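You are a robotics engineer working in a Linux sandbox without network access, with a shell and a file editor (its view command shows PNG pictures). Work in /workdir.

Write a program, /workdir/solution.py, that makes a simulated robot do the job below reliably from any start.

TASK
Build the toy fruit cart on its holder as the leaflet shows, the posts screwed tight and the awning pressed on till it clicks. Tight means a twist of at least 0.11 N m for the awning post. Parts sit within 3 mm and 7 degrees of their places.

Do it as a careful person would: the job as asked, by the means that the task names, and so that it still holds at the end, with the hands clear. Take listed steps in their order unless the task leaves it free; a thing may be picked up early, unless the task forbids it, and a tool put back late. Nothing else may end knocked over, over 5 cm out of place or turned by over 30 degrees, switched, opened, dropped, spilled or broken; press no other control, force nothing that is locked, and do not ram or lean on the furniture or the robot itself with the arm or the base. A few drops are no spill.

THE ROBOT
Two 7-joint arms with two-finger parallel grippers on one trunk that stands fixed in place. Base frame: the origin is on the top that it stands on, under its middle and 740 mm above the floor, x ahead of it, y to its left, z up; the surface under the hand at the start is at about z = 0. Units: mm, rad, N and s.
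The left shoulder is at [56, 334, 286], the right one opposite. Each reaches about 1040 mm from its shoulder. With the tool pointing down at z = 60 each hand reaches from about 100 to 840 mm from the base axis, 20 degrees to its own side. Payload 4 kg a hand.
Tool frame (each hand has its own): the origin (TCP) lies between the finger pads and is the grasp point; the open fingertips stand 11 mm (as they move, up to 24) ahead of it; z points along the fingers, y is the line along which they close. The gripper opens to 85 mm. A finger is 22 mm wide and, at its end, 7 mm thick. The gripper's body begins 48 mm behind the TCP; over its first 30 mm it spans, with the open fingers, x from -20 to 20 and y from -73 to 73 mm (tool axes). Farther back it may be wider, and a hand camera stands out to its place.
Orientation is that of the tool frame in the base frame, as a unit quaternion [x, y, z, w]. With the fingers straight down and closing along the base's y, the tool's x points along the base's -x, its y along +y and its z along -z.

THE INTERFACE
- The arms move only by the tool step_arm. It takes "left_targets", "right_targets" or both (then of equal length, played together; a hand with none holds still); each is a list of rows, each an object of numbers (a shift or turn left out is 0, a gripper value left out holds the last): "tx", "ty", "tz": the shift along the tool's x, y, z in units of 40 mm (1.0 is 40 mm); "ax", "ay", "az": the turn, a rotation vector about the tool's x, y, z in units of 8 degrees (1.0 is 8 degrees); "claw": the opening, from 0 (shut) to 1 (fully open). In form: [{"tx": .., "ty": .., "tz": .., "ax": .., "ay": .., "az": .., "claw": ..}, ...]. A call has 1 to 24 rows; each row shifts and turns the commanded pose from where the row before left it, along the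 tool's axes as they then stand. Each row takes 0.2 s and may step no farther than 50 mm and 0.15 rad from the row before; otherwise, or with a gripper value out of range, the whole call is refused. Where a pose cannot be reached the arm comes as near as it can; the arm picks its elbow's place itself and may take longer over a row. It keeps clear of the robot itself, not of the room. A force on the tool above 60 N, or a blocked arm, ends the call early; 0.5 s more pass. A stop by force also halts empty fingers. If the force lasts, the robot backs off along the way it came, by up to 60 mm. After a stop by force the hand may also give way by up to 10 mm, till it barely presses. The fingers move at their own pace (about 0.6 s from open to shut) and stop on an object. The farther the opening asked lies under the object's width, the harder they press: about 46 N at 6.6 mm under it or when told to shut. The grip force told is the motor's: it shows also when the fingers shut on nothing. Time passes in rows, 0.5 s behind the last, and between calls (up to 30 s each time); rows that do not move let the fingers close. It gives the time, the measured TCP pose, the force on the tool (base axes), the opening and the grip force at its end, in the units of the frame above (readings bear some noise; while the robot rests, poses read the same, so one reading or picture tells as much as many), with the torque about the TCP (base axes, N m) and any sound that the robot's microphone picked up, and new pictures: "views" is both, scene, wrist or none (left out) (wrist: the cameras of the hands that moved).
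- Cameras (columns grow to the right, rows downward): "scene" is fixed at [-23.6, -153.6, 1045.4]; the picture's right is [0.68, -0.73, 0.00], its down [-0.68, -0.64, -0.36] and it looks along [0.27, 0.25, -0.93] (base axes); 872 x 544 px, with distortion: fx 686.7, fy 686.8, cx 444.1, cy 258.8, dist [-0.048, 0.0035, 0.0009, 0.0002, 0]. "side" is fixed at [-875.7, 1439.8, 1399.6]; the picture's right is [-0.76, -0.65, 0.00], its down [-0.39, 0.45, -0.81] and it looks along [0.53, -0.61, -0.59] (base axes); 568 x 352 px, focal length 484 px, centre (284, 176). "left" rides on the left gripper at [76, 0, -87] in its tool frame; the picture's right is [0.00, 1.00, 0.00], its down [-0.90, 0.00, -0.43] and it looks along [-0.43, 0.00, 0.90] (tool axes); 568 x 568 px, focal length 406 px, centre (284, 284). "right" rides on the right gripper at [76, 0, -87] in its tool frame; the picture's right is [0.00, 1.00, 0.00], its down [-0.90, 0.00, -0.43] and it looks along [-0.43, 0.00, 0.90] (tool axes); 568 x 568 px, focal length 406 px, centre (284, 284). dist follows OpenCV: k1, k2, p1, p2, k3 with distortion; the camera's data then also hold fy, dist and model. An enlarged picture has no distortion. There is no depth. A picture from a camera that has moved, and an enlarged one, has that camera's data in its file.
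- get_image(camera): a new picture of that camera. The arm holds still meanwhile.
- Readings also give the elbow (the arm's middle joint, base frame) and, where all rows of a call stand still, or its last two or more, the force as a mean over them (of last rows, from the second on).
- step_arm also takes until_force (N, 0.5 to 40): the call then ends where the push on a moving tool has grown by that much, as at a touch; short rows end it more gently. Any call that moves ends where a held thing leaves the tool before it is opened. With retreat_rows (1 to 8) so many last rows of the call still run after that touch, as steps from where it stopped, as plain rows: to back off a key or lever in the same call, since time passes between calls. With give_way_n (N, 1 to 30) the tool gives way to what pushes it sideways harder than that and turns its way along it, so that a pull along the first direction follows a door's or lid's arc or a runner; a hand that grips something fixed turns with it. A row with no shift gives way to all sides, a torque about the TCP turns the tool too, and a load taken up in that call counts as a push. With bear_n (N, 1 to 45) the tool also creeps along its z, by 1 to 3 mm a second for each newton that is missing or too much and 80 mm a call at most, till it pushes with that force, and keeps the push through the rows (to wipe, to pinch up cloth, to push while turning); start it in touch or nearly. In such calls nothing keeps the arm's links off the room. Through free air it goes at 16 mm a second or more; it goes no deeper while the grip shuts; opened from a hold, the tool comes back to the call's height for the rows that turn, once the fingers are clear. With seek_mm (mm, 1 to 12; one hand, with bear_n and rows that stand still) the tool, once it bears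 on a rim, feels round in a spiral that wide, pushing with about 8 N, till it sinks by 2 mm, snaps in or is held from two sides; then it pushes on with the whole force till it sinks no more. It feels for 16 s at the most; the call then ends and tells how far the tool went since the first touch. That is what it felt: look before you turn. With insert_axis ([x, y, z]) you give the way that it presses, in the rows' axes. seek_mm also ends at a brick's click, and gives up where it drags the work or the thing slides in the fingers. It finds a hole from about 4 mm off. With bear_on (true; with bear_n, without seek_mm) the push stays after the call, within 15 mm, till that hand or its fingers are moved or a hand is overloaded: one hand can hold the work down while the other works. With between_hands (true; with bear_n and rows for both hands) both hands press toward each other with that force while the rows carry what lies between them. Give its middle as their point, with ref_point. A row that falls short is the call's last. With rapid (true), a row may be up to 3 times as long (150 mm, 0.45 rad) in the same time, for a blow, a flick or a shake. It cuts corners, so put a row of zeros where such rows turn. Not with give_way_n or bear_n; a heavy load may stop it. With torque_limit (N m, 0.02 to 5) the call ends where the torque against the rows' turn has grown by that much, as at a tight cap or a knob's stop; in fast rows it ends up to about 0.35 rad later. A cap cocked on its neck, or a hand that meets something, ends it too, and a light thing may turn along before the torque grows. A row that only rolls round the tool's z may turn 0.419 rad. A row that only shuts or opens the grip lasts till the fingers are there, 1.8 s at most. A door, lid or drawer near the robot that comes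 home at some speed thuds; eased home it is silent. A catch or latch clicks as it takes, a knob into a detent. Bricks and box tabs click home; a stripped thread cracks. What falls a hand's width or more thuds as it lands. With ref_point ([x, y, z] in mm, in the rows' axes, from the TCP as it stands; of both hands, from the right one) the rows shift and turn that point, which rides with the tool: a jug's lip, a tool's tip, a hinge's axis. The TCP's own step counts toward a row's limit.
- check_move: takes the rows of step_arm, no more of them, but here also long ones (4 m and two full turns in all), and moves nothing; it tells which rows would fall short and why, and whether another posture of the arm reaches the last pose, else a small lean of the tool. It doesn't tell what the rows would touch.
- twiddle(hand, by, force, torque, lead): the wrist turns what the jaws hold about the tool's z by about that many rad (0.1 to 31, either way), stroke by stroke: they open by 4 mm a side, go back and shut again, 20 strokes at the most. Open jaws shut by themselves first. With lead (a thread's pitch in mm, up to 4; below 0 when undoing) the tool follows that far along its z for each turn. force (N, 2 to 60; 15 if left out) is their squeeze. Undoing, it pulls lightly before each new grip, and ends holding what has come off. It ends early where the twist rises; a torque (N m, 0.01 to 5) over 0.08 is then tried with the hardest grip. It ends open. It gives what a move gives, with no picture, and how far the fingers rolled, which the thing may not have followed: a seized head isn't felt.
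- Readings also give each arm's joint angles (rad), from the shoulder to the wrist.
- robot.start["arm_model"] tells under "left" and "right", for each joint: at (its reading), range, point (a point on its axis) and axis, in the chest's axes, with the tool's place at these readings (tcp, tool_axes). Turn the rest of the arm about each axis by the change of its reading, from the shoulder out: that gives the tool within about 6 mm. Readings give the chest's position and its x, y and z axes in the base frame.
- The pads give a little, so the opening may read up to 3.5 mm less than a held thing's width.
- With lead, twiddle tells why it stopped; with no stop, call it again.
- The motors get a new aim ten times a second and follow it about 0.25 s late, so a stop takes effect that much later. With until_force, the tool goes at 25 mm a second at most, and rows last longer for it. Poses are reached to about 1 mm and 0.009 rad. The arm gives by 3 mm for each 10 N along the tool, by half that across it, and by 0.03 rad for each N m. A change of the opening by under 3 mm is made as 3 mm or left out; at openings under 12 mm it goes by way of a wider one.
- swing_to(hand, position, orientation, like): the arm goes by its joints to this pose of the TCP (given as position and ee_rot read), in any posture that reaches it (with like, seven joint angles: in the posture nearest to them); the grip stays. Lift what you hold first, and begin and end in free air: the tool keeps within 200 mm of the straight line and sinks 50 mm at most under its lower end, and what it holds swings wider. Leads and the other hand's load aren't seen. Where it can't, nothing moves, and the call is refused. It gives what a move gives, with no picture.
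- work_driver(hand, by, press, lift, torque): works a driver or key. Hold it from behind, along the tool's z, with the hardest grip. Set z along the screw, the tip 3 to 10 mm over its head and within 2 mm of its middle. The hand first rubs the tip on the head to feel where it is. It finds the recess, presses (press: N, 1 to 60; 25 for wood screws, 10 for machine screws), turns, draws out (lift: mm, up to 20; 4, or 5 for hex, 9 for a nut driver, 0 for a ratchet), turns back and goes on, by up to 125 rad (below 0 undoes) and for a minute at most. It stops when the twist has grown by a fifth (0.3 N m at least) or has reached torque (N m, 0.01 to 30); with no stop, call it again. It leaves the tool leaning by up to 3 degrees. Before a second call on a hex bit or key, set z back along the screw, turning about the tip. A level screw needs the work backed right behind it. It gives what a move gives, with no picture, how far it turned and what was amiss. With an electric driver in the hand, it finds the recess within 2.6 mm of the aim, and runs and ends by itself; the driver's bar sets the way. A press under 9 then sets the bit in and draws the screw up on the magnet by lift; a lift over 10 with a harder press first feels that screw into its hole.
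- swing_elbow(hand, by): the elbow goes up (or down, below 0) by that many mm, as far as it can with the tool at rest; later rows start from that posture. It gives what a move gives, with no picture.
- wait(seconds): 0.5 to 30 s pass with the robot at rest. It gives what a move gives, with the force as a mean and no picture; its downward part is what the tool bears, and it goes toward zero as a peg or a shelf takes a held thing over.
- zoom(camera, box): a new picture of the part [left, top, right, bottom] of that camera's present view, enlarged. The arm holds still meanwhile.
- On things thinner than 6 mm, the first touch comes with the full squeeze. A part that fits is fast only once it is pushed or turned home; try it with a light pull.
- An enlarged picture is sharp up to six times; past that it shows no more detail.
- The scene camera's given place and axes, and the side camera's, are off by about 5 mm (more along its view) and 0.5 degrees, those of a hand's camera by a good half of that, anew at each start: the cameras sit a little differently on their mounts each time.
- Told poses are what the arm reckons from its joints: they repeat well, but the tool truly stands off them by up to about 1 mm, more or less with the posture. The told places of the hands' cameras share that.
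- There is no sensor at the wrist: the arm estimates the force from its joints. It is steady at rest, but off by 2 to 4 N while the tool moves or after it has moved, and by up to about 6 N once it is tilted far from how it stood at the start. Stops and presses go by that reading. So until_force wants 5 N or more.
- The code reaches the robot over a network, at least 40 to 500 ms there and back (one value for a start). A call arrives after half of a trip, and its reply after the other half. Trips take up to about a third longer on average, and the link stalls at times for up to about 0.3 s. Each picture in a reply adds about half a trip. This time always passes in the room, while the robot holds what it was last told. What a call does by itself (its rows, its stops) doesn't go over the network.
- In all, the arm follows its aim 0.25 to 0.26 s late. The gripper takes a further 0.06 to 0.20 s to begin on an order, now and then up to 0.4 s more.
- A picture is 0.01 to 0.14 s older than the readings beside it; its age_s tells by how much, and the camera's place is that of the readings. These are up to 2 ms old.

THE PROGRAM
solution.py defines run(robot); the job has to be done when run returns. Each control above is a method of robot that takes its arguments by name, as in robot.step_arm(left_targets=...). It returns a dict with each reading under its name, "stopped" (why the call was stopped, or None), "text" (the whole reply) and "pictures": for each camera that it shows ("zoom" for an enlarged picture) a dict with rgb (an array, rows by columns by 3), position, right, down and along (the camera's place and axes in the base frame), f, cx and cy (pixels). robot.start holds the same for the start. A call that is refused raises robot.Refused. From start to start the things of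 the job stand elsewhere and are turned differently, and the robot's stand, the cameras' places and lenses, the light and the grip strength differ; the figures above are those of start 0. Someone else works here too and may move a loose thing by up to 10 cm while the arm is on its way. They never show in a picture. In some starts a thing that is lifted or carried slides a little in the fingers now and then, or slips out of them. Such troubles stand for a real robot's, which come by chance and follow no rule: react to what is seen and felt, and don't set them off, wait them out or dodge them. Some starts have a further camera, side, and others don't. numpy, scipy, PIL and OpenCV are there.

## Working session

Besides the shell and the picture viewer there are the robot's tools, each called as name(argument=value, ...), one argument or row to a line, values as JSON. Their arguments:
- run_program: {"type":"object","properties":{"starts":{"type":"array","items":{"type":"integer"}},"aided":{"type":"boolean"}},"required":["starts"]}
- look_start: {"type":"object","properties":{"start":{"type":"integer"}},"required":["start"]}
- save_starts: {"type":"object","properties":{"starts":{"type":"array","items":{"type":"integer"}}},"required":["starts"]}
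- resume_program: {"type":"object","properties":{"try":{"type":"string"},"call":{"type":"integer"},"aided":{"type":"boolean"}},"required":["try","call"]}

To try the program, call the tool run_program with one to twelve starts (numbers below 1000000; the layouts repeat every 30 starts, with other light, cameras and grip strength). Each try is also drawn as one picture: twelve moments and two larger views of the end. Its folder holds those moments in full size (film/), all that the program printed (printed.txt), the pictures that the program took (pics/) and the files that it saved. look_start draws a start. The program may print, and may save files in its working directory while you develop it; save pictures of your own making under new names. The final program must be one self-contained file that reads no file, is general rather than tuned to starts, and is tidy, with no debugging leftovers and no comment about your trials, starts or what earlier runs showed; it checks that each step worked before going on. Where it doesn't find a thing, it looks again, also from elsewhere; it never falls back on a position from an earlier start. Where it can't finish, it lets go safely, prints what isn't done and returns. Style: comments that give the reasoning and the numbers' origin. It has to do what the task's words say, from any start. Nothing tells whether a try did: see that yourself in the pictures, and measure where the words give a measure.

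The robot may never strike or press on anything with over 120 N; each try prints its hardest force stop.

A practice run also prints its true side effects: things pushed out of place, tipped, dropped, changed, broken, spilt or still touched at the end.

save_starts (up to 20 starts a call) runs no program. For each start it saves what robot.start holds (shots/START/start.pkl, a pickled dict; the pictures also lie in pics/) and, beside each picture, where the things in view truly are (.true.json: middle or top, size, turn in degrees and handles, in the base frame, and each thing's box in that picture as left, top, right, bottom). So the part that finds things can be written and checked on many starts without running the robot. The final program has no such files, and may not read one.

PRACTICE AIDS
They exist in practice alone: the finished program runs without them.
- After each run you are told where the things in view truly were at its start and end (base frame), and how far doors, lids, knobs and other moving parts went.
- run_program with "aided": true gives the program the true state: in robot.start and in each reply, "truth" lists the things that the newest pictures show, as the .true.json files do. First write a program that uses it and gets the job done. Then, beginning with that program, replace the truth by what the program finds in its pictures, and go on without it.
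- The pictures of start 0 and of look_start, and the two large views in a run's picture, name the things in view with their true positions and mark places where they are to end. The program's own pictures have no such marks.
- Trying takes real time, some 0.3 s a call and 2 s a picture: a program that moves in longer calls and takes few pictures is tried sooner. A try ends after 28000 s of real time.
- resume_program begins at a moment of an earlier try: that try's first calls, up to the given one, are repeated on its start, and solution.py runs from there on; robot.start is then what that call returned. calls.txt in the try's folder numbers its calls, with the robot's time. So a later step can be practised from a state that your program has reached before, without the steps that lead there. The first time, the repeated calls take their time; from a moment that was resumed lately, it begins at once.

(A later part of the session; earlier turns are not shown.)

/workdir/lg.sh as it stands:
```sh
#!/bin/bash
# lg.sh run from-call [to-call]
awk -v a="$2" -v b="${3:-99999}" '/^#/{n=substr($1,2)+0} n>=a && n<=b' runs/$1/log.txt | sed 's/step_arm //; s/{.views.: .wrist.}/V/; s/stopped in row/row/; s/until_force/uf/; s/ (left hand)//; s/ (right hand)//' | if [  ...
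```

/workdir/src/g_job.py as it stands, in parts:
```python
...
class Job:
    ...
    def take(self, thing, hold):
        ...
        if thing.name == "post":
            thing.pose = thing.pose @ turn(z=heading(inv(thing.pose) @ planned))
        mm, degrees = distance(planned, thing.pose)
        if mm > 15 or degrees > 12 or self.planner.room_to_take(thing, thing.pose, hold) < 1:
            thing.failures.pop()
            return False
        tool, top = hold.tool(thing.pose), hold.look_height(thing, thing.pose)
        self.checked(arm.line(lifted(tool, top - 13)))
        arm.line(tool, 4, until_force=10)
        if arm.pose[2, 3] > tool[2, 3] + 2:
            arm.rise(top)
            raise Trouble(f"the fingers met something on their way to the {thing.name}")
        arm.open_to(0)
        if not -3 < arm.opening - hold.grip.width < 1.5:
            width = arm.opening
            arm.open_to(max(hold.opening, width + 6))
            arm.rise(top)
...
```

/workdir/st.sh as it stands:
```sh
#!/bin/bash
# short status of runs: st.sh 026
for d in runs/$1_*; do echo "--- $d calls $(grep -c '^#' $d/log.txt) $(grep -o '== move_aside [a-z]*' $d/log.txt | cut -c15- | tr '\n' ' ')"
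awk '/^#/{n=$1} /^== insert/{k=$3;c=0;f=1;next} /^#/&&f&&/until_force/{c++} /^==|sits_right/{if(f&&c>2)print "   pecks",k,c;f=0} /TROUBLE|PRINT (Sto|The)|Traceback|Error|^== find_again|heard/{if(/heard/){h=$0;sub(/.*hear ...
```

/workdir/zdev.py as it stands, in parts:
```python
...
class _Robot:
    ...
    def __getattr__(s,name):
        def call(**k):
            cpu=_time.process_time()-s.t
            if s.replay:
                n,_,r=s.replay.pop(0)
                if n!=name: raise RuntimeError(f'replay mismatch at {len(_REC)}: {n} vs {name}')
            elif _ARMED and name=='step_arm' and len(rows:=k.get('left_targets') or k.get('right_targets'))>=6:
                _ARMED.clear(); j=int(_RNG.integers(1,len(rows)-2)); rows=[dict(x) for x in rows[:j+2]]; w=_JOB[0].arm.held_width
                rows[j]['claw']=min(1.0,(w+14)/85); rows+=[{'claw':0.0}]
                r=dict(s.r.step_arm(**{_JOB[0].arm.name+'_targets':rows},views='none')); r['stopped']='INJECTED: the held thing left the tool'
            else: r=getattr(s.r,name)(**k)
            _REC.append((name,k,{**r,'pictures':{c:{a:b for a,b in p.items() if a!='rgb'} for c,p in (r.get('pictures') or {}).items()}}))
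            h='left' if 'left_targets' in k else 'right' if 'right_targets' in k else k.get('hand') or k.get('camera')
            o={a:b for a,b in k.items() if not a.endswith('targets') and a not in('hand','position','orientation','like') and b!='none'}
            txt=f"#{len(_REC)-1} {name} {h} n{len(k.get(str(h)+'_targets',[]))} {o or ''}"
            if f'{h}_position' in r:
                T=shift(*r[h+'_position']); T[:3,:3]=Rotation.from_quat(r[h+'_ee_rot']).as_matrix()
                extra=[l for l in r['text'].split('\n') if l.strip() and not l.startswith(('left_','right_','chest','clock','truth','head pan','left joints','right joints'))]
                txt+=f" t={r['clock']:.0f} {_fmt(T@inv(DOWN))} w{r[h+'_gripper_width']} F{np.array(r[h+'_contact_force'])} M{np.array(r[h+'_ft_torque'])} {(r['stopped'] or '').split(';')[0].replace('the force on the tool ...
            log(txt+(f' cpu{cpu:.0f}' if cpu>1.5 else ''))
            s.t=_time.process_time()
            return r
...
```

run_program(
  starts=[12,14,15,16,17,19,21,22],
)

```text
start 12: the program ran to its end; ended at 1026 s after 319 calls; force stops 0; side effects: none; picture: runs/033_start12/film.png
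truly, at the start (base frame, mm): cart chassis middle [210.0, 18.0, 21.0], turned -83.0 degrees; wheel set middle [499.0, 487.0, 25.0], turned 87.0 degrees; wheel set middle [277.0, 362.0, 25.0], turned -136.0 degrees; pull handle middle [239.0, 211.0, 8.0], turned 83.0 degrees; cart deck middle [423.0, 3.0, 5.0], turned -87.0 degrees; purple fruit punnet middle [170.0, -134.0, 15.0], turned -40.0 degrees; orange fruit punnet middle [319.0, -231.0, 15.0], turned 58.0 degrees; green fruit punnet middle [407.0, -235.0, 15.0], turned 176.0 degrees; fruit sign middle [375.0, 215.0, 25.0], turned -100.0 degrees; awning post middle [449.0, -296.0, 55.0], turned -120.0 degrees; awning post middle [456.0, -237.0, 55.0], turned -86.0 degrees; striped awning middle [609.0, -260.0, 18.0], turned 112.0 degrees; leaflet middle [619.0, 170.0, 133.0], turned -90.0 degrees; sign rest middle [375.0, 215.0, 7.0], turned -100.0 degrees; wheel rest middle [425.0, 330.0, 15.0], turned -90.0 degrees
truly, at the end (base frame, mm): cart chassis middle [345.0, 30.0, 37.0], turned -90.0 degrees; wheel set middle [347.0, 80.0, 30.0], turned -90.0 degrees; wheel set middle [346.0, -20.0, 30.0], turned -90.0 degrees; pull handle middle [346.0, 143.0, 28.0], turned -93.0 degrees; cart deck middle [345.0, 30.0, 42.0], turned -90.0 degrees; purple fruit punnet middle [346.0, 74.0, 57.0], turned 90.0 degrees; orange fruit punnet middle [346.0, 31.0, 57.0], turned 90.0 degrees; green fruit punnet middle [345.0, -14.0, 57.0], turned -90.0 degrees; fruit sign middle [345.0, 30.0, 170.0], turned -90.0 degrees; awning post middle [345.0, 110.0, 97.0], turned 100.0 degrees; awning post middle [345.0, -50.0, 97.0], turned 8.0 degrees; striped awning middle [345.0, 30.0, 145.0], turned -90.0 degrees

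start 14: the program ran to its end; ended at 1221 s after 411 calls; force stops 0; side effects: none; picture: runs/033_start14/film.png
truly, at the start (base frame, mm): cart chassis middle [311.0, 297.0, 21.0], turned -95.0 degrees; wheel set middle [332.0, 98.0, 27.0], turned -91.0 degrees; wheel set middle [426.0, 334.0, 26.0], turned -95.0 degrees; pull handle middle [184.0, 278.0, 8.0], turned -15.0 degrees; cart deck middle [445.0, 12.0, 5.0], turned -98.0 degrees; purple fruit punnet middle [282.0, -26.0, 15.0], turned -139.0 degrees; orange fruit punnet middle [524.0, -302.0, 15.0], turned -112.0 degrees; green fruit punnet middle [244.0, -266.0, 15.0], turned 180.0 degrees; fruit sign middle [424.0, 205.0, 25.0], turned -69.0 degrees; awning post middle [414.0, -299.0, 55.0], turned -100.0 degrees; awning post middle [339.0, -211.0, 55.0], turned -108.0 degrees; striped awning middle [537.0, -199.0, 18.0], turned 174.0 degrees; sign rest middle [424.0, 205.0, 7.0], turned -69.0 degrees; leaflet middle [619.0, 170.0, 133.0], turned -90.0 degrees; wheel rest middle [429.0, 370.0, 15.0], turned -95.0 degrees
truly, at the end (base frame, mm): cart chassis middle [345.0, 30.0, 37.0], turned -89.0 degrees; wheel set middle [344.0, 80.0, 30.0], turned 92.0 degrees; wheel set middle [347.0, -20.0, 30.0], turned 91.0 degrees; pull handle middle [342.0, 143.0, 28.0], turned -88.0 degrees; cart deck middle [345.0, 30.0, 42.0], turned 91.0 degrees; purple fruit punnet middle [344.0, 75.0, 57.0], turned -89.0 degrees; orange fruit punnet middle [345.0, 30.0, 57.0], turned 91.0 degrees; green fruit punnet middle [346.0, -13.0, 57.0], turned -88.0 degrees; fruit sign middle [346.0, 30.0, 170.0], turned -89.0 degrees; awning post middle [344.0, 110.0, 97.0], turned 176.0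 degrees; awning post middle [347.0, -50.0, 97.0], turned -10.0 degrees; striped awning middle [345.0, 30.0, 145.0], turned 91.0 degrees

start 15: the program ran to its end; ended at 1958 s after 573 calls; force stops 0; side effects: none; picture: runs/033_start15/film.png
truly, at the start (base frame, mm): cart chassis middle [225.0, 331.0, 21.0], turned -153.0 degrees; wheel set middle [441.0, 412.0, 25.0], turned 59.0 degrees; wheel set middle [309.0, 191.0, 25.0], turned -75.0 degrees; pull handle middle [167.0, 20.0, 8.0], turned 79.0 degrees; cart deck middle [424.0, -91.0, 5.0], turned -88.0 degrees; purple fruit punnet middle [325.0, -284.0, 15.0], turned 107.0 degrees; orange fruit punnet middle [124.0, -105.0, 15.0], turned 38.0 degrees; green fruit punnet middle [250.0, -24.0, 15.0], turned -57.0 degrees; fruit sign middle [447.0, 202.0, 25.0], turned -93.0 degrees; awning post middle [415.0, -282.0, 55.0], turned -113.0 degrees; awning post middle [407.0, -342.0, 55.0], turned -68.0 degrees; striped awning middle [577.0, -294.0, 18.0], turned 150.0 degrees; sign rest middle [447.0, 202.0, 7.0], turned -93.0 degrees; leaflet middle [613.0, 171.0, 133.0], turned -90.0 degrees; wheel rest middle [415.0, 335.0, 15.0], turned -90.0 degrees
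truly, at the end (base frame, mm): cart chassis middle [345.0, 30.0, 37.0], turned -90.0 degrees; wheel set middle [346.0, -20.0, 30.0], turned 90.0 degrees; wheel set middle [345.0, 80.0, 30.0], turned 90.0 degrees; pull handle middle [345.0, 143.0, 28.0], turned -90.0 degrees; cart deck middle [345.0, 30.0, 42.0], turned -90.0 degrees; purple fruit punnet middle [345.0, 75.0, 57.0], turned -90.0 degrees; orange fruit punnet middle [346.0, 30.0, 57.0], turned 90.0 degrees; green fruit punnet middle [346.0, -14.0, 57.0], turned -90.0 degrees; fruit sign middle [400.0, 39.0, 3.0], turned 41.0 degrees; awning post middle [345.0, -50.0, 97.0], turned -16.0 degrees; awning post middle [346.0, 110.0, 97.0], turned -147.0 degrees; striped awning middle [345.0, 30.0, 145.0], turned -90.0 degrees
EXC RuntimeError('dev stop, thrice the same')

start 16: the program ran to its end; ended at 1012 s after 334 calls; force stops 0; side effects: none; picture: runs/033_start16/film.png
truly, at the start (base frame, mm): cart chassis middle [213.0, 239.0, 21.0], turned 157.0 degrees; wheel set middle [237.0, 95.0, 25.0], turned 167.0 degrees; wheel set middle [454.0, 213.0, 26.0], turned -106.0 degrees; pull handle middle [192.0, 108.0, 8.0], turned 57.0 degrees; cart deck middle [453.0, -59.0, 5.0], turned -92.0 degrees; purple fruit punnet middle [166.0, 6.0, 15.0], turned 42.0 degrees; orange fruit punnet middle [262.0, -163.0, 15.0], turned 118.0 degrees; green fruit punnet middle [283.0, -392.0, 15.0], turned 17.0 degrees; fruit sign middle [468.0, 88.0, 25.0], turned -85.0 degrees; awning post middle [395.0, -342.0, 55.0], turned -78.0 degrees; awning post middle [334.0, -478.0, 55.0], turned -115.0 degrees; striped awning middle [614.0, -302.0, 18.0], turned -45.0 degrees;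 leaflet middle [619.0, 70.0, 133.0], turned -90.0 degrees; sign rest middle [468.0, 88.0, 7.0], turned -85.0 degrees; wheel rest middle [464.0, 248.0, 15.0], turned -106.0 degrees; taped carton middle [650.0, 420.0, 55.0], turned -88.0 degrees
truly, at the end (base frame, mm): cart chassis middle [345.0, -69.0, 37.0], turned -90.0 degrees; wheel set middle [346.0, -19.0, 30.0], turned -90.0 degrees; wheel set middle [346.0, -120.0, 30.0], turned -90.0 degrees; pull handle middle [345.0, 44.0, 28.0], turned -91.0 degrees; cart deck middle [345.0, -69.0, 42.0], turned 90.0 degrees; purple fruit punnet middle [345.0, -25.0, 57.0], turned -90.0 degrees; orange fruit punnet middle [345.0, -69.0, 57.0], turned 90.0 degrees; green fruit punnet middle [346.0, -113.0, 57.0], turned 90.0 degrees; fruit sign middle [345.0, -69.0, 170.0], turned -89.0 degrees; awning post middle [345.0, -149.0, 97.0], turned 162.0 degrees; awning post middle [345.0, 11.0, 97.0], turned 144.0 degrees; striped awning middle [345.0, -69.0, 145.0], turned 90.0 degrees

start 17: the program ran to its end; ended at 1108 s after 361 calls; force stops 0; side effects: none; picture: runs/033_start17/film.png
truly, at the start (base frame, mm): cart chassis middle [145.0, 140.0, 21.0], turned 94.0 degrees; wheel set middle [217.0, 409.0, 25.0], turned 140.0 degrees; wheel set middle [261.0, 273.0, 25.0], turned 160.0 degrees; pull handle middle [250.0, 66.0, 8.0], turned 20.0 degrees; cart deck middle [438.0, 34.0, 5.0], turned -84.0 degrees; purple fruit punnet middle [203.0, -99.0, 15.0], turned 47.0 degrees; orange fruit punnet middle [310.0, -230.0, 15.0], turned -101.0 degrees; green fruit punnet middle [222.0, -232.0, 15.0], turned -127.0 degrees; fruit sign middle [428.0, 209.0, 25.0], turned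 -87.0 degrees; awning post middle [306.0, -283.0, 55.0], turned -88.0 degrees; awning post middle [557.0, -346.0, 55.0], turned -123.0 degrees; striped awning middle [522.0, -190.0, 18.0], turned 111.0 degrees; leaflet middle [617.0, 163.0, 133.0], turned -90.0 degrees; sign rest middle [428.0, 209.0, 7.0], turned -87.0 degrees; wheel rest middle [425.0, 330.0, 15.0], turned -90.0 degrees
truly, at the end (base frame, mm): cart chassis middle [345.0, 30.0, 37.0], turned -90.0 degrees; wheel set middle [346.0, -20.0, 30.0], turned -90.0 degrees; wheel set middle [347.0, 80.0, 30.0], turned -90.0 degrees; pull handle middle [345.0, 143.0, 28.0], turned -91.0 degrees; cart deck middle [346.0, 30.0, 42.0], turned -90.0 degrees; purple fruit punnet middle [345.0, 75.0, 57.0], turned 90.0 degrees; orange fruit punnet middle [346.0, 30.0, 57.0], turned -89.0 degrees; green fruit punnet middle [346.0, -14.0, 57.0], turned -89.0 degrees; fruit sign middle [345.0, 30.0, 170.0], turned 90.0 degrees; awning post middle [345.0, 110.0, 97.0], turned -86.0 degrees; awning post middle [346.0, -50.0, 97.0], turned -29.0 degrees; striped awning middle [345.0, 30.0, 145.0], turned -90.0 degrees

start 19: the program ran to its end; ended at 1352 s after 401 calls; force stops 0; side effects: none; picture: runs/033_start19/film.png
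truly, at the start (base frame, mm): cart chassis middle [239.0, 291.0, 21.0], turned 72.0 degrees; wheel set middle [432.0, 268.0, 25.0], turned -14.0 degrees; wheel set middle [376.0, 12.0, 27.0], turned 82.0 degrees; pull handle middle [105.0, 37.0, 8.0], turned -129.0 degrees; cart deck middle [465.0, -90.0, 5.0], turned -92.0 degrees; purple fruit punnet middle [224.0, -307.0, 15.0], turned -141.0 degrees; orange fruit punnet middle [207.0, -28.0, 15.0], turned 108.0 degrees; green fruit punnet middle [515.0, -422.0, 15.0], turned -17.0 degrees; fruit sign middle [372.0, 165.0, 25.0], turned -113.0 degrees; awning post middle [444.0, -370.0, 55.0], turned -90.0 degrees; awning post middle [348.0, -399.0, 55.0], turned -53.0 degrees; striped awning middle [437.0, -258.0, 18.0], turned -173.0 degrees; wheel rest middle [467.0, 202.0, 15.0], turned -91.0 degrees; leaflet middle [612.0, 47.0, 133.0], turned -90.0 degrees; sign rest middle [372.0, 165.0, 7.0], turned -113.0 degrees; taped carton middle [650.0, 420.0, 55.0], turned -88.0 degrees
truly, at the end (base frame, mm): cart chassis middle [256.0, -79.0, 41.0], turned -85.0 degrees; wheel set middle [266.0, -127.0, 42.0], turned 95.0 degrees; wheel set middle [257.0, -28.0, 42.0], turned -82.0 degrees; pull handle middle [253.0, 34.0, 37.0], turned -85.0 degrees; cart deck middle [251.0, -79.0, 40.0], turned 95.0 degrees; purple fruit punnet middle [183.0, -38.0, 15.0], turned 72.0 degrees; orange fruit punnet middle [184.0, -99.0, 17.0], turned 103.0 degrees; green fruit punnet middle [195.0, -144.0, 15.0], turned -70.0 degrees; fruit sign middle [212.0, -54.0, 21.0], turned 89.0 degrees; awning post middle [189.0, -4.0, 43.0], turned -35.0 degrees; awning post middle [204.0, -164.0, 43.0], turned -88.0 degrees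; striped awning middle [148.0, -88.0, 46.0], turned -85.0 degrees; sign rest middle [372.0, 165.0, 7.0], turned -113.0 degrees; leaflet middle [612.0, 47.0, 133.0], turned -90.0 degrees; wheel rest middle [467.0, 202.0, 15.0], turned -91.0 degrees
EXC RuntimeError('dev stop, thrice the same')

start 21: the program ran to its end; ended at 1031 s after 302 calls; force stops 0; side effects: none; picture: runs/033_start21/film.png
truly, at the start (base frame, mm): cart chassis middle [305.0, 245.0, 21.0], turned -87.0 degrees; wheel set middle [195.0, 354.0, 25.0], turned -17.0 degrees; wheel set middle [422.0, 480.0, 25.0], turned -93.0 degrees; pull handle middle [148.0, 81.0, 8.0], turned 80.0 degrees; cart deck middle [473.0, 33.0, 5.0], turned -91.0 degrees; purple fruit punnet middle [392.0, 53.0, 15.0], turned 178.0 degrees; orange fruit punnet middle [163.0, -34.0, 15.0], turned 14.0 degrees; green fruit punnet middle [271.0, 51.0, 15.0], turned -43.0 degrees; fruit sign middle [437.0, 211.0, 25.0], turned -71.0 degrees; awning post middle [315.0, -342.0, 55.0], turned -113.0 degrees; awning post middle [434.0, -343.0, 55.0], turned -79.0 degrees; striped awning middle [555.0, -190.0, 18.0], turned -43.0 degrees; leaflet middle [619.0, 170.0, 133.0], turned -90.0 degrees; sign rest middle [437.0, 211.0, 7.0], turned -71.0 degrees; wheel rest middle [425.0, 330.0, 15.0], turned -90.0 degrees
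truly, at the end (base frame, mm): cart chassis middle [345.0, 30.0, 37.0], turned -90.0 degrees; wheel set middle [345.0, -20.0, 30.0], turned -90.0 degrees; wheel set middle [346.0, 80.0, 30.0], turned 90.0 degrees; pull handle middle [346.0, 144.0, 28.0], turned -91.0 degrees; cart deck middle [344.0, 31.0, 42.0], turned 90.0 degrees; purple fruit punnet middle [344.0, 75.0, 57.0], turned -91.0 degrees; orange fruit punnet middle [344.0, 31.0, 57.0], turned -90.0 degrees; green fruit punnet middle [345.0, -14.0, 57.0], turned -91.0 degrees; fruit sign middle [345.0, 30.0, 170.0], turned -91.0 degrees; awning post middle [346.0, 110.0, 97.0], turned 172.0 degrees; awning post middle [344.0, -50.0, 97.0], turned -166.0 degrees; striped awning middle [345.0, 30.0, 145.0], turned 90.0 degrees

start 22: the program ran to its end; ended at 949 s after 302 calls; force stops 0; side effects: none; picture: runs/033_start22/film.png
truly, at the start (base frame, mm): cart chassis middle [243.0, 255.0, 21.0], turned -92.0 degrees; wheel set middle [314.0, 435.0, 25.0], turned -145.0 degrees; wheel set middle [223.0, 110.0, 25.0], turned -77.0 degrees; pull handle middle [13.0, 138.0, 8.0], turned 53.0 degrees; cart deck middle [378.0, -13.0, 5.0], turned -86.0 degrees; purple fruit punnet middle [214.0, 6.0, 15.0], turned -75.0 degrees; orange fruit punnet middle [141.0, -26.0, 15.0], turned -99.0 degrees; green fruit punnet middle [205.0, -267.0, 15.0], turned -92.0 degrees; fruit sign middle [340.0, 147.0, 25.0], turned -88.0 degrees; awning post middle [258.0, -224.0, 55.0], turned -101.0 degrees; awning post middle [429.0, -271.0, 55.0], turned -116.0 degrees; striped awning middle [520.0, -302.0, 18.0], turned 92.0 degrees; wheel rest middle [375.0, 280.0, 15.0], turned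 -90.0 degrees; leaflet middle [570.0, 99.0, 133.0], turned -90.0 degrees; taped carton middle [600.0, 470.0, 55.0], turned -88.0 degrees; sign rest middle [340.0, 147.0, 7.0], turned -88.0 degrees
truly, at the end (base frame, mm): cart chassis middle [295.0, -20.0, 37.0], turned -89.0 degrees; wheel set middle [297.0, -70.0, 30.0], turned -88.0 degrees; wheel set middle [295.0, 30.0, 30.0], turned 91.0 degrees; pull handle middle [292.0, 93.0, 28.0], turned -88.0 degrees; cart deck middle [295.0, -20.0, 42.0], turned 91.0 degrees; purple fruit punnet middle [294.0, 24.0, 57.0], turned 91.0 degrees; orange fruit punnet middle [295.0, -20.0, 57.0], turned -89.0 degrees; green fruit punnet middle [296.0, -64.0, 57.0], turned -89.0 degrees; fruit sign middle [295.0, -19.0, 170.0], turned 91.0 degrees; awning post middle [296.0, -100.0, 97.0], turned -34.0 degrees; awning post middle [294.0, 60.0, 97.0], turned -44.0 degrees; striped awning middle [295.0, -20.0, 145.0], turned -89.0 degrees
```

```bash
cd /workdir && ./st.sh 033 16
```

```text
--- runs/033_start12 calls 319 deck sign 
   #109 == find_again handle[244.4 248.3 0.0 y82.6 t0.0]
   #114 !! TROUBLE there is no clear way for the hand
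   pecks orange 3
   pecks green 3
   #285 heard: snap 30
   #316 PRINT The cart is built.
--- runs/033_start14 calls 411 wheels purple sign sign sign 
   #45 == find_again purple[284.3 -25.7 -0.0 y41.4 t0.0]
   #257 heard: snap 30
   pecks sign 10
   pecks sign 10
   #335 !! TROUBLE the sign does not go in
   pecks sign 10
   #342 == find_again sign[239.7 30.9 -2.5 y91.1 t0.3]
   #370 == find_again sign[209.6 -30.4 0.7 y1.4 t0.3]
   #409 PRINT The cart is built.
--- runs/033_start15 calls 573 wheels sign sign sign sign sign sign sign 
   pecks orange 4
   #261 heard: snap 30
   pecks sign 10
   pecks sign 10
   #339 !! TROUBLE the sign does not go in
   pecks sign 10
   #346 == find_again sign[448.1 31.7 0.9 y-90.3 t2.3]
   #355 !! TROUBLE the fingers closed to 30.0 mm on the sign
   #361 == find_again sign[457.8 32.1 4.3 y-90.7 t88.6]
   #372 !! TROUBLE the fingers closed to 0.0 mm on the sign
   #374 == find_again sign[446.6 34.7 4.6 y-90.6 t86.9]
   #450 !! TROUBLE there is no way to take the sign
   #450 == find_again sign[18.5 -305.1 49.0 y47.2 t33.5]
   #456 !! TROUBLE there is no way to take the sign
   #456 == find_again sign[27.5 -297.1 110.2 y160.4 t89.9]
   #495 !! TROUBLE there is no clear way for the hand
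--- runs/033_start16 calls 334 post orange 
   #151 !! TROUBLE the post slipped out of the fingers
   #151 == find_again post[399.8 -321.4 70.4 y-44.4 t0.2]
   pecks green 3
   #281 heard: snap 30
   pecks sign 10
   #331 PRINT The cart is built.
--- runs/033_start17 calls 361 
   pecks purple 3
   pecks orange 7
   #260 heard: snap 38
   pecks sign 10
   pecks sign 10
   #325 !! TROUBLE the sign does not go in
   #358 PRINT The cart is built.
--- runs/033_start19 calls 401 wheels orange 
   #191 !! TROUBLE there is no clear way for the hand
   #209 == find_again orange[208.1 -25.8 -0.0 y107.0 t0.0]
   #276 heard: snap 30
   pecks sign 10
   #314 !! TROUBLE the sign or its place does not show as it should
   #322 == find_again sign[211.7 -58.7 13.6 y-90.3 t0.3]
   #362 !! TROUBLE there is no clear way for the hand
   #362 == find_again sign[211.7 -58.7 13.6 y-90.3 t0.3]
   #397 !! TROUBLE the arm fell short of its goal
   #397 == find_again sign[211.7 -58.7 13.6 y-90.3 t0.3]
   #399 !! TROUBLE the arm fell short of its goal
   #399 == find_again sign[211.7 -58.7 13.6 y-90.3 t0.3]
   #401 !! TROUBLE the arm fell short of its goal
   #401 Traceback (most recent call last):
   #401 Traceback (most recent call last):
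   #401     if _TR[-3:]==[str(e)]*3 and 'slipped' not in str(e): raise RuntimeError('dev stop, thrice the same')
--- runs/033_start21 calls 302 chassis chassis purple 
   #116 == find_again handle[151.6 109.8 -0.0 y80.2 t0.0]
   #271 heard: snap 22
   #300 PRINT The cart is built.
--- runs/033_start22 calls 302 wheels purple 
   #277 heard: snap 22
   #299 PRINT The cart is built.
```

```bash
cd /workdir && ./lg.sh 033_start19 278 324 | head -110
```

```text
#278 right n1  t=929 [345.5 -68.7 175.1 y-90.2 t0.3] w23.5 F[ 1.5  0.8 -0.1]  
#279 right n2  t=930 [345.4 -68.9 180.5 y-90.2 t0.4] w23.5 F[0.4 1.2 1.4]  
#280 right n4 V t=931 [345.2 -68.8 212.7 y-90.2 t0.4] w23.5 F[-0.1  2.4 -0.5]  
   sits_right awning [346.1 -68.4 128.3 y90.0 t0.2] d[ 0.57  0.63  1.14  0.15 -0.13 -0.26] share 0.99 score 0.72 fit145
== fit 11
== take sign[370.4 166.3 4.0 y66.6 t0.0] right lean0 pitch0 flip0 ((0, 0, 25), 7, 90, 57.6) o71.6
#281 right n23 V t=937 [369.4 166.4 88.1 y156.9 t0.4] w71.9 F[-0.7 -0.5  1. ]  
   sight sign [372.8 164.9 3.8 y66.7 t0.3] d[ 2.36 -1.33 -0.16  0.06 -0.28  0.13] share 1.00 score 0.52 fit146
#282 right n1  t=938 [372.4 164.9 76.6 y156.5 t0.5] w71.9 F[-1.   1.2  0.3]  
#283 right n9 {'uf': 10} t=940 [371.9 164.9 40.4 y156.9 t0.3] w71.9 F[-1.3  1.6  1.3]  
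#284 right n1  t=942 [372.6 164.9 41.1 y156.9 t0.3] w58.1 F[-1.5  1.3  2.4]  
#285 right n5  t=943 [372.2 165.2 59.4 y156.9 t0.3] w58.1 F[-0.6  1.3 -0.9]  
== aim sign right lean0 pitch0 flip0 ((0, 0, 25), 7, 90, 57.6) o71.6
#286 right n18 V t=948 [374.6 -69.2 218.9 y-179.7 t0.2] w58.1 F[-2.8 -2.   0.6]  
   see_load sign [375.0 -68.7 181.5 y90.2 t0.6] d[ 0.52 -0.49  0.14  0.05 -0.68 -0.09] share 0.78 score 0.39 fit147
   swung sign [375.5 -68.6 182.6 y90.0 t1.3] d[ 1.69 -0.46 -0.9   0.19 -1.37  0.11] share 0.79 score 0.41 fit148
   see_cart guide [346.9 -69.1 16.7 y-90.0 t0.2] d[ 0.79  0.69  0.69 -0.14 -0.19 -0.26] share 0.99 score 0.69 fit149
#287 right n3  t=949 [345.5 -69.7 220.0 y-179.8 t0.9] w58.1 F[-2.4  0.8  1.6]  
#288 right n4 V t=951 [345.5 -69.4 207.0 y-179.8 t0.8] w58.1 F[-0.6  1.1  1.2]  
   see_load sign [346.2 -69.1 169.7 y90.1 t0.4] d[ 0.05 -0.1  -0.06 -0.07  0.06 -0.02] share 0.93 score 0.41 fit150
   swung sign [346.6 -69.1 170.3 y90.1 t0.6] d[ 0.66 -0.14 -0.73 -0.06 -0.35  0.01] share 0.93 score 0.42 fit151
#289 right n2  t=952 [345.8 -69.2 203.1 y-179.8 t0.8] w58.1 F[-0.6  1.6  2.7]  
== insert sign  
#290 right n10 {'uf': 6} t=955 [346.3 -68.9 186.0 y179.7 t1.2] w58.1 F[-2.6  1.9  1.8] row 10: TOUCH 
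#291 get_image right n0 {'camera': 'right'}
   see_load sign [347.1 -68.8 148.8 y89.6 t0.8] d[-0.36  0.17 -0.16 -0.01  0.29 -0.03] share 0.71 score 0.29 fit152
   swung sign [350.3 -68.5 147.1 y89.5 t8.8] d[-2.5  -0.17  2.11 -0.    8.41  0.08] share 0.95 score 0.36 fit153
#292 right n9  t=958 [346.2 -68.6 211.0 y179.7 t1.4] w58.1 F[-1.1  1.   0. ]  
== aim sign right lean0 pitch0 flip0 ((0, 0, 25), 7, 90, 57.6) o71.6
#293 right n6 V t=960 [318.3 -69.5 221.4 y-179.6 t7.8] w58.1 F[ 0.2 -0.7  0.2]  
   see_load sign [316.6 -68.6 182.1 y90.2 t0.2] d[ 0.41 -0.03  0.15 -0.01 -0.06 -0.02] share 0.40 score 0.25 fit154
   swung sign [311.1 -68.7 180.5 y90.2 t4.8] d[-1.56 -0.08  2.36 -0.08 -4.71 -0.03] share 0.53 score 0.26 fit155
   see_cart guide [346.5 -69.3 16.8 y-90.1 t0.2] d[-0.21  0.19  0.82 -0.17  0.09 -0.11] share 0.97 score 0.64 fit156
#294 right n3  t=961 [348.5 -69.5 221.6 y-179.6 t7.8] w58.1 F[-2.1  1.4  1.4]  
#295 right n4 V t=962 [348.3 -69.7 209.5 y179.9 t7.7] w58.1 F[-0.8 -1.7  1. ]  
   see_load sign [346.5 -69.1 170.2 y89.6 t0.3] d[-0.1  -0.04  0.03  0.12 -0.12  0.12] share 0.48 score 0.31 fit157
   swung sign [342.3 -69.6 169.5 y89.9 t4.7] d[-1.07  0.28  1.11 -0.2  -4.6  -0.15] share 0.64 score 0.33 fit158
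#296 right n2  t=964 [348.2 -69.5 205.0 y179.9 t7.7] w58.1 F[-1.3 -0.5  1.2]  
== insert sign  
#297 right n1  t=964 [349.3 -69.7 205.0 y-179.6 t7.7] w58.1 F[-1.3 -0.8  1.3]  
#298 right n10 {'uf': 6} t=967 [349.7 -69.5 192.3 y-179.8 t7.5] w58.1 F[-1.7  1.1  1.1] row 10: TOUCH 
#299 right n4 {'uf': 6} t=968 [349.6 -69.6 192.3 y-179.8 t7.3] w58.1 F[-2.3  0.2  1. ] row 3: TOUCH 
#300 right n7  t=970 [347.1 -69.7 205.4 y-179.9 t8.1] w58.1 F[-0.3  2.6 -1.4]  
#301 right n10 {'uf': 6} t=972 [348.3 -69.7 200.8 y-179.9 t7.6] w58.1 F[ 0.1  1.2 -0.1] row 6: TOUCH 
#302 right n8 {'uf': 6} t=974 [347.9 -69.8 200.8 y-179.9 t7.9] w58.1 F[0.  1.2 0.9] row 3: TOUCH 
#303 right n3  t=975 [348.2 -70.3 205.8 y-179.9 t7.5] w58.1 F[-0.6  1.  -2. ]  
#304 right n10 {'uf': 6} t=976 [348.3 -70.2 199.4 y-179.9 t7.4] w58.1 F[-0.1  0.4 -0.6] row 5: TOUCH 
#305 right n7 {'uf': 6} t=978 [348.1 -70.1 198.9 y-179.9 t7.5] w58.1 F[ 0.2  1.1 -0.1] row 3: TOUCH 
#306 right n4  t=979 [348.2 -69.6 205.2 y-179.9 t8.0] w58.1 F[-0.4  0.8  0.4]  
#307 right n10 {'uf': 6} t=981 [349.6 -69.5 197.7 y-179.9 t7.6] w58.1 F[-1.1  2.   1.4] row 7: TOUCH 
#308 right n7 {'uf': 6} t=982 [349.1 -69.6 197.6 y-179.9 t7.5] w58.1 F[-1.8  1.6  0.4] row 4: TOUCH 
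#309 right n4  t=984 [348.9 -69.5 205.4 y-179.9 t8.1] w58.1 F[-3.2 -0.5  0.1]  
#310 right n10 {'uf': 6} t=986 [349.9 -69.5 195.2 y-179.9 t7.5] w58.1 F[-0.9  2.4  1.6] row 8: TOUCH 
#311 right n5 {'uf': 6} t=988 [349.1 -69.4 195.3 y180.0 t7.6] w58.1 F[0.7 3.2 0.2] row 4: TOUCH 
#312 right n5  t=989 [349.3 -69.0 210.4 y-179.9 t7.8] w58.1 F[-1.2  2.3 -0.5]  
== aim sign right lean0 pitch0 flip0 ((0, 0, 25), 7, 90, 57.6) o71.6
#313 right n5 V t=991 [378.7 -69.6 222.3 y-179.9 t7.8] w58.1 F[-2.3  1.5  1. ]  
   see_load sign [376.8 -69.1 183.1 y89.6 t0.1] d[-0.2   0.23 -0.09  0.08  0.35  0.2 ] share 0.51 score 0.34 fit159
   swung sign [377.2 -69.2 182.7 y89.7 t1.5] d[-0.81  0.23  0.39 -0.03  1.77  0.11] share 0.53 score 0.35 fit160
   see_cart guide [346.3 -72.2 16.4 y-89.6 t0.4] d[-1.05 -3.35  0.38  0.17 -0.41  0.53] share 0.00 score 0.01 fit161
#314 right n4 V t=993 [318.6 -70.1 221.7 y-179.9 t7.8] w58.1 F[-1.2  2.6  0.7]  
   see_load sign [316.5 -69.5 182.4 y89.7 t0.1] d[-0.12 -0.11  0.09  0.08 -0.17 -0.05] share 0.52 score 0.35 fit162
   swung sign [314.5 -69.5 185.8 y89.8 t8.9] d[ 3.52 -0.05 -3.04  0.1  -8.92 -0.2 ] share 0.97 score 0.47 fit163
   see_cart guide [339.8 -66.2 15.1 y-89.5 t0.2] d[-6.23  2.99 -0.88  0.04  0.2   0.67] share 0.01 score 0.02 fit164
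!! TROUBLE the sign or its place does not show as it should
PRINT Trouble: the sign or its place does not show as it should
== set_down 
#315 right n24  t=1000 [223.5 -58.8 211.0 y-21.5 t1.9] w58.1 F[-1.7 -0.1  2.7]  
#316 right n11 V t=1002 [210.9 -60.0 56.4 y0.5 t1.0] w58.1 F[-1.6  1.5  1.2]  
   see_load sign [210.3 -59.8 20.5 y-89.8 t0.4] d[-0.92  0.67 -0.22 -0.35  0.37 -0.12] share 0.67 score 0.28 fit165
   swung sign [214.7 -59.3 18.1 y-89.3 t2.8] d[-3.63  0.81  2.09 -0.67 -2.59 -0.57] share 0.77 score 0.28 fit166
#317 right n1  t=1003 [211.8 -58.8 49.4 y0.2 t0.9] w58.1 F[-1.3 -0.2 21.8]  
#318 right n9 {'uf': 6} t=1004 [212.8 -58.5 49.4 y-0.1 t0.8] w58.1 F[-0.8  1.5  3.1] row 3: TOUCH 
#319 right n9 {'uf': 9} t=1006 [212.3 -58.8 49.5 y-0.1 t0.9] w58.1 F[-0.7  2.   2.5] row 4: TOUCH 
#320 right n1  t=1007 [211.0 -59.1 49.2 y-0.1 t0.9] w68.4 F[-1.1  2.   1.2]  
#321 right n2  t=1008 [212.4 -58.6 57.6 y-0.1 t0.8] w68.9 F[-0.7  3.1  1.1]  
#322 right n5 V t=1010 [210.9 -59.5 104.9 y-0.1 t0.9] w68.4 F[-0.6  1.2  0.8]  
   sight sign [212.4 -58.9 14.1 y-89.5 t5.1] d[-0.54  1.21  0.42 -3.94 -3.64  0.92] share 0.26 score 0.08 fit167
== find_again sign[211.7 -58.7 13.6 y-90.3 t0.3]
== find_near sign[211.7 -58.7 13.6 y-90.3 t0.3] 
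#323 right n24  t=1015 [226.8 -83.0 230.0 y-138.8 t0.3] w85.1 F[-1.2  0.9  1.8]  
#324 right n17 V t=1019 [237.3 -103.2 229.7 y112.0 t0.2] w85.1 F[-2.   1.1 -0.3]  
```

View /workdir/runs/033_start19/film.png

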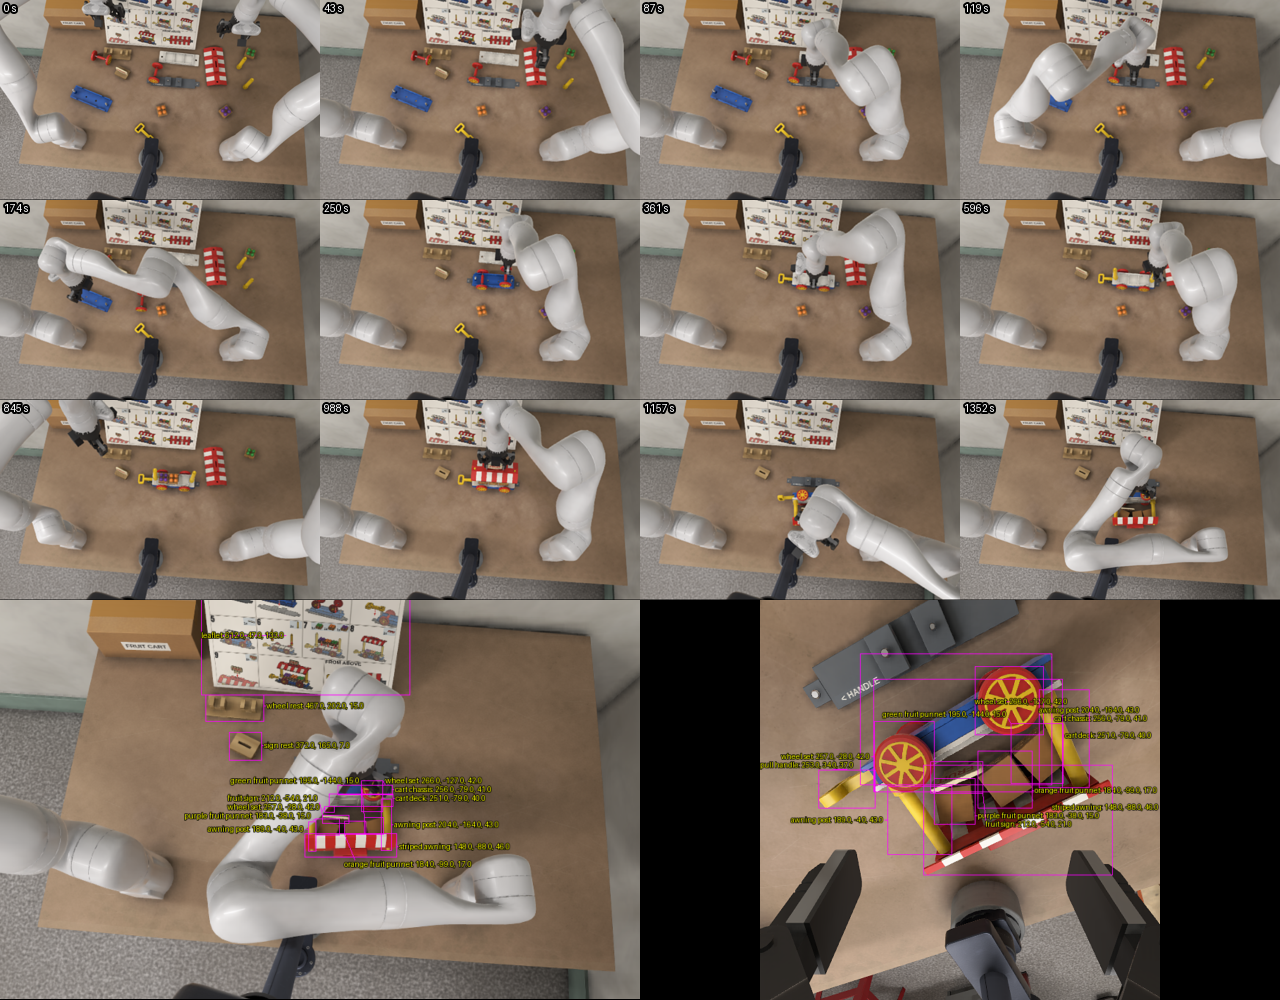

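```bash
cd /workdir && for r in 14 15 16 17; do echo "---- $r"; awk '/^== fit 11/{f=1} f' runs/033_start$r/log.txt | grep -v "^#.*n[0-9]* *t=" | sed 's/step_arm //; s/{.views.: .wrist.}/V/; s/stopped in row/row/; s/until_force/uf/; s/ M\[[^]]*\]//' | cut -c1-130 | head -22; done
```

```text
---- 14
== fit 11
== take sign[423.5 203.5 4.0 y110.7 t0.0] right lean0 pitch0 flip180 ((0, 0, 25), 7, 90, 57.6) o71.6
#262 right n22 V t=892 [424.8 203.1 88.9 y20.1 t0.1] w72.0 F[-0.8 -0.4  1.2]  
   sight sign [423.6 204.2 4.8 y111.2 t0.3] d[ 0.04  0.61  0.78  0.06 -0.31  0.49] share 0.97 score 0.63 fit171
#264 right n9 {'uf': 10} t=896 [423.6 204.5 41.8 y21.2 t0.1] w72.0 F[-0.2 -1.9  1.2]  
== aim sign right lean0 pitch0 flip180 ((0, 0, 25), 7, 90, 57.6) o71.6
#268 right n13 V t=908 [375.0 28.8 219.0 y-178.9 t0.4] w58.0 F[ 0.6 -3.9 -0.2]  
   see_load sign [375.9 27.9 181.9 y-88.6 t0.7] d[ 0.61  0.82  0.12 -0.13 -0.26 -0.26] share 0.93 score 0.41 fit172
   swung sign [376.3 27.9 182.7 y-88.5 t1.1] d[ 1.45  0.71 -0.72 -0.28 -0.75 -0.32] share 0.93 score 0.45 fit173
   see_cart guide [346.0 29.4 16.9 y-88.6 t0.3] d[ 0.4   0.53  0.86  0.16 -0.24  0.31] share 0.99 score 0.70 fit174
#270 right n4 V t=912 [344.3 29.3 206.5 y-178.7 t0.7] w58.0 F[ 1.5 -4.   1. ]  
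   see_load sign [345.6 28.4 169.3 y-88.5 t0.5] d[-0.12  0.51  0.01  0.13  0.04  0.03] share 0.89 score 0.32 fit175
   swung sign [344.8 28.4 167.9 y-88.4 t1.3] d[-1.49  0.37  1.47 -0.03  0.9  -0.04] share 0.83 score 0.28 fit176
== insert sign  
#272 right n10 {'uf': 6} t=915 [344.7 30.0 186.7 y-178.7 t0.7] w58.0 F[ 0.  -4.2  6.2]  
#273 get_image right n0 {'camera': 'right'}
   see_load sign [345.8 29.2 149.5 y-88.6 t0.7] d[-0.04 -0.04  0.02  0.18  0.41  0.09] share 0.58 score 0.21 fit177
   swung sign [347.3 28.8 145.4 y-88.5 t8.9] d[-4.14  0.4   4.72 -0.04  8.94 -0.04] share 0.88 score 0.41 fit178
== aim sign right lean0 pitch0 flip180 ((0, 0, 25), 7, 90, 57.6) o71.6
#275 right n6 V t=920 [318.6 30.2 222.6 y-178.8 t8.7] w58.0 F[ 0.5 -1.3  0.8]  
   see_load sign [315.1 29.4 181.3 y-88.9 t0.3] d[ 0.21 -0.66  0.09  0.41 -0.    0.3 ] share 0.39 score 0.27 fit179
   swung sign [309.3 28.6 179.7 y-88.5 t5.1] d[-1.45 -0.2   2.47 -0.03 -5.34 -0.02] share 0.61 score 0.27 fit180
---- 15
== fit 11
== take sign[444.9 202.1 4.0 y86.8 t0.0] right lean0 pitch0 flip180 ((0, 0, 25), 7, 90, 57.6) o71.6
#266 right n19 V t=851 [445.7 200.2 88.2 y-3.3 t0.5] w72.1 F[2.5 1.9 2.5]  
   sight sign [446.9 200.8 4.6 y87.2 t0.4] d[ 1.95 -1.2   0.6  -0.17 -0.32  0.41] share 0.97 score 0.63 fit145
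#268 right n9 {'uf': 10} t=854 [447.4 200.8 42.1 y-2.7 t0.4] w72.1 F[1.3 1.1 0.7]  
== aim sign right lean0 pitch0 flip180 ((0, 0, 25), 7, 90, 57.6) o71.6
#272 right n10 V t=866 [374.4 29.4 219.9 y179.5 t0.7] w58.1 F[ 2.   1.1 -0.2]  
   see_load sign [374.0 28.1 182.4 y-90.2 t0.9] d[-1.    0.73 -0.25 -0.29 -0.58 -0.14] share 0.73 score 0.33 fit146
   swung sign [374.3 28.1 183.2 y-90.2 t1.3] d[-0.18  0.62 -1.05 -0.37 -1.17 -0.19] share 0.70 score 0.33 fit147
   see_cart guide [346.5 28.3 16.9 y-90.1 t0.4] d[ 0.14  0.27  0.87  0.01 -0.36  0.15] share 0.98 score 0.61 fit148
#274 right n4 V t=869 [345.8 29.3 207.6 y179.7 t0.9] w58.1 F[ 2.3  0.4 -0.1]  
   see_load sign [345.9 28.7 169.9 y-90.2 t0.4] d[0.16 0.04 0.11 0.03 0.02 0.08] share 0.86 score 0.31 fit149
   swung sign [344.9 28.7 167.9 y-90.1 t1.6] d[-1.74  0.08  2.09 -0.05  1.35  0.01] share 0.85 score 0.31 fit150
== insert sign  
#276 right n10 {'uf': 6} t=873 [346.0 29.1 187.6 y179.5 t1.1] w58.1 F[1.8 0.8 1.1] row 10 (right hand): TOUCH 
#277 get_image right n0 {'camera': 'right'}
   see_load sign [346.3 28.1 150.0 y-90.3 t1.1] d[-0.29  0.11 -0.04 -0.01  0.45 -0.08] share 0.72 score 0.18 fit151
   swung sign [346.6 27.9 145.1 y-90.2 t8.7] d[-5.2   0.32  5.2   0.01  8.1  -0.09] share 0.72 score 0.31 fit152
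== aim sign right lean0 pitch0 flip180 ((0, 0, 25), 7, 90, 57.6) o71.6
#279 right n6 V t=877 [322.1 29.3 225.2 y-180.0 t7.7] w58.1 F[2.9 1.5 2.9]  
   see_load sign [316.7 28.5 182.8 y-90.0 t0.3] d[ 0.64 -0.28  0.2   0.07 -0.18  0.22] share 0.38 score 0.25 fit153
   swung sign [311.1 28.2 180.4 y-90.0 t4.0] d[-1.73 -0.05  3.4  -0.01 -3.88  0.21] share 0.38 score 0.24 fit154
---- 16
== fit 11
== take sign[467.6 91.1 4.0 y95.0 t0.0] right lean0 pitch0 flip0 ((0, 0, 25), 7, 90, 57.6) o71.6
#286 right n19 V t=929 [466.7 90.9 88.8 y-175.0 t0.3] w72.0 F[ 0.8 -0.4  0.1]  
   sight sign [468.8 88.7 3.9 y95.1 t0.5] d[ 0.99 -2.35 -0.1  -0.07 -0.49  0.14] share 0.97 score 0.44 fit153
#288 right n9 {'uf': 10} t=932 [468.7 88.7 40.7 y-175.0 t0.8] w72.0 F[ 0.2 -1.3  1.1]  
== aim sign right lean0 pitch0 flip0 ((0, 0, 25), 7, 90, 57.6) o71.6
#291 right n16 V t=940 [375.5 -68.7 219.8 y-179.4 t0.3] w58.0 F[-2.   0.5 -3.1]  
   see_load sign [374.2 -68.3 182.2 y90.7 t0.7] d[-0.65 -0.46 -0.14  0.26 -0.32 -0.09] share 0.73 score 0.25 fit154
   swung sign [374.9 -68.1 183.6 y90.7 t1.7] d[ 0.85 -0.48 -1.6   0.41 -1.37 -0.12] share 0.74 score 0.29 fit155
   see_cart guide [346.1 -68.2 16.9 y-89.6 t0.4] d[ 0.45  0.03  0.86  0.17 -0.38 -0.1 ] share 0.97 score 0.56 fit156
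#293 right n4 V t=943 [345.1 -69.3 207.4 y-179.9 t0.9] w58.0 F[-0.6 -1.2 -0.7]  
   see_load sign [344.6 -68.9 169.7 y90.1 t0.4] d[ 0.19 -0.11  0.08 -0.01  0.09  0.12] share 0.80 score 0.30 fit157
   swung sign [343.8 -69.0 167.9 y90.2 t1.6] d[-1.48 -0.06  1.78 -0.04  1.31  0.04] share 0.80 score 0.29 fit158
== insert sign  
#295 right n10 {'uf': 6} t=946 [345.9 -69.1 186.5 y-179.5 t1.1] w58.0 F[-2.2 -2.7  5. ]  
#296 get_image right n0 {'camera': 'right'}
   see_load sign [345.7 -68.7 148.7 y90.6 t1.0] d[ 0.03 -0.05  0.05  0.09  0.46 -0.1 ] share 0.73 score 0.22 fit159
   swung sign [349.3 -68.8 147.7 y90.5 t8.0] d[-1.15  0.01  1.3  -0.02  7.47  0.04] share 0.97 score 0.38 fit160
== aim sign right lean0 pitch0 flip0 ((0, 0, 25), 7, 90, 57.6) o71.6
#298 right n6 V t=950 [316.8 -68.9 220.4 y-179.6 t6.6] w58.0 F[-2.8 -0.4 -0.9]  
   see_load sign [315.0 -68.4 181.5 y90.5 t0.5] d[-0.11 -0.13 -0.01  0.05  0.02 -0.03] share 0.37 score 0.25 fit161
   swung sign [310.3 -68.4 179.1 y90.4 t2.0] d[-2.79 -0.13  2.84  0.09 -2.47  0.02] share 0.38 score 0.26 fit162
---- 17
== fit 11
== take sign[424.3 206.9 4.0 y92.8 t0.0] right lean0 pitch0 flip180 ((0, 0, 25), 7, 90, 57.6) o71.6
#265 right n20 V t=916 [424.0 206.8 88.8 y2.7 t0.3] w71.6 F[ 1.   0.2 -0.1]  
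   sight sign [427.1 208.9 4.7 y93.1 t0.4] d[ 2.73  1.89  0.71  0.29 -0.23  0.28] share 1.00 score 0.64 fit127
#267 right n9 {'uf': 10} t=920 [427.2 208.6 41.8 y3.2 t0.4] w71.6 F[-0.5  0.4 -0.7]  
== aim sign right lean0 pitch0 flip180 ((0, 0, 25), 7, 90, 57.6) o71.6
#271 right n11 V t=932 [372.3 30.1 219.8 y-180.0 t0.6] w58.0 F[-0.1  0.  -1.6]  
   see_load sign [370.6 31.3 183.0 y-90.2 t0.3] d[-1.83 -1.29 -0.4   0.32 -0.72  0.13] share 0.93 score 0.45 fit128
   swung sign [370.6 31.3 183.3 y-90.4 t0.6] d[-1.43 -1.09 -0.67  0.57 -0.95  0.26] share 0.95 score 0.46 fit129
   see_cart guide [345.5 31.6 17.0 y-90.1 t0.3] d[ 0.59  1.46  0.98 -0.11 -0.33  0.02] share 0.98 score 0.67 fit130
#273 right n4 V t=936 [346.3 30.7 207.0 y-180.0 t1.1] w58.0 F[ 0.4 -0.3  0.8]  
   see_load sign [345.2 31.7 170.0 y-89.9 t0.7] d[ 0.28 -0.19  0.12 -0.52  0.08 -0.29] share 0.82 score 0.37 fit131
   swung sign [344.7 31.7 169.1 y-90.1 t0.9] d[-0.61 -0.19  1.05 -0.34  0.62 -0.14] share 0.82 score 0.35 fit132
== insert sign  
#275 right n10 {'uf': 6} t=940 [346.0 31.1 186.7 y180.0 t1.3] w58.0 F[ 0.4 -0.1  0.6] row 10 (right hand): TOUCH 
#276 get_image right n0 {'camera': 'right'}
   see_load sign [345.1 32.5 149.8 y-89.9 t0.9] d[-0.14  0.01 -0.02  0.05  0.3  -0.05] share 0.50 score 0.18 fit133
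   swung sign [348.7 32.5 147.5 y-89.9 t10.4] d[-2.7   0.01  2.59  0.04  9.74  0.01] share 0.68 score 0.29 fit134
== aim sign right lean0 pitch0 flip180 ((0, 0, 25), 7, 90, 57.6) o71.6
#278 right n6 V t=945 [319.5 30.4 222.4 y179.6 t8.8] w58.0 F[-0.2 -0.6  0.1]  
   see_load sign [315.3 31.6 183.2 y-90.3 t0.2] d[ 0.1   0.14  0.07  0.16 -0.11 -0.01] share 0.41 score 0.24 fit135
   swung sign [311.1 31.6 180.7 y-90.1 t1.3] d[-2.68  0.06  3.13 -0.01 -1.55 -0.14] share 0.45 score 0.25 fit136
```

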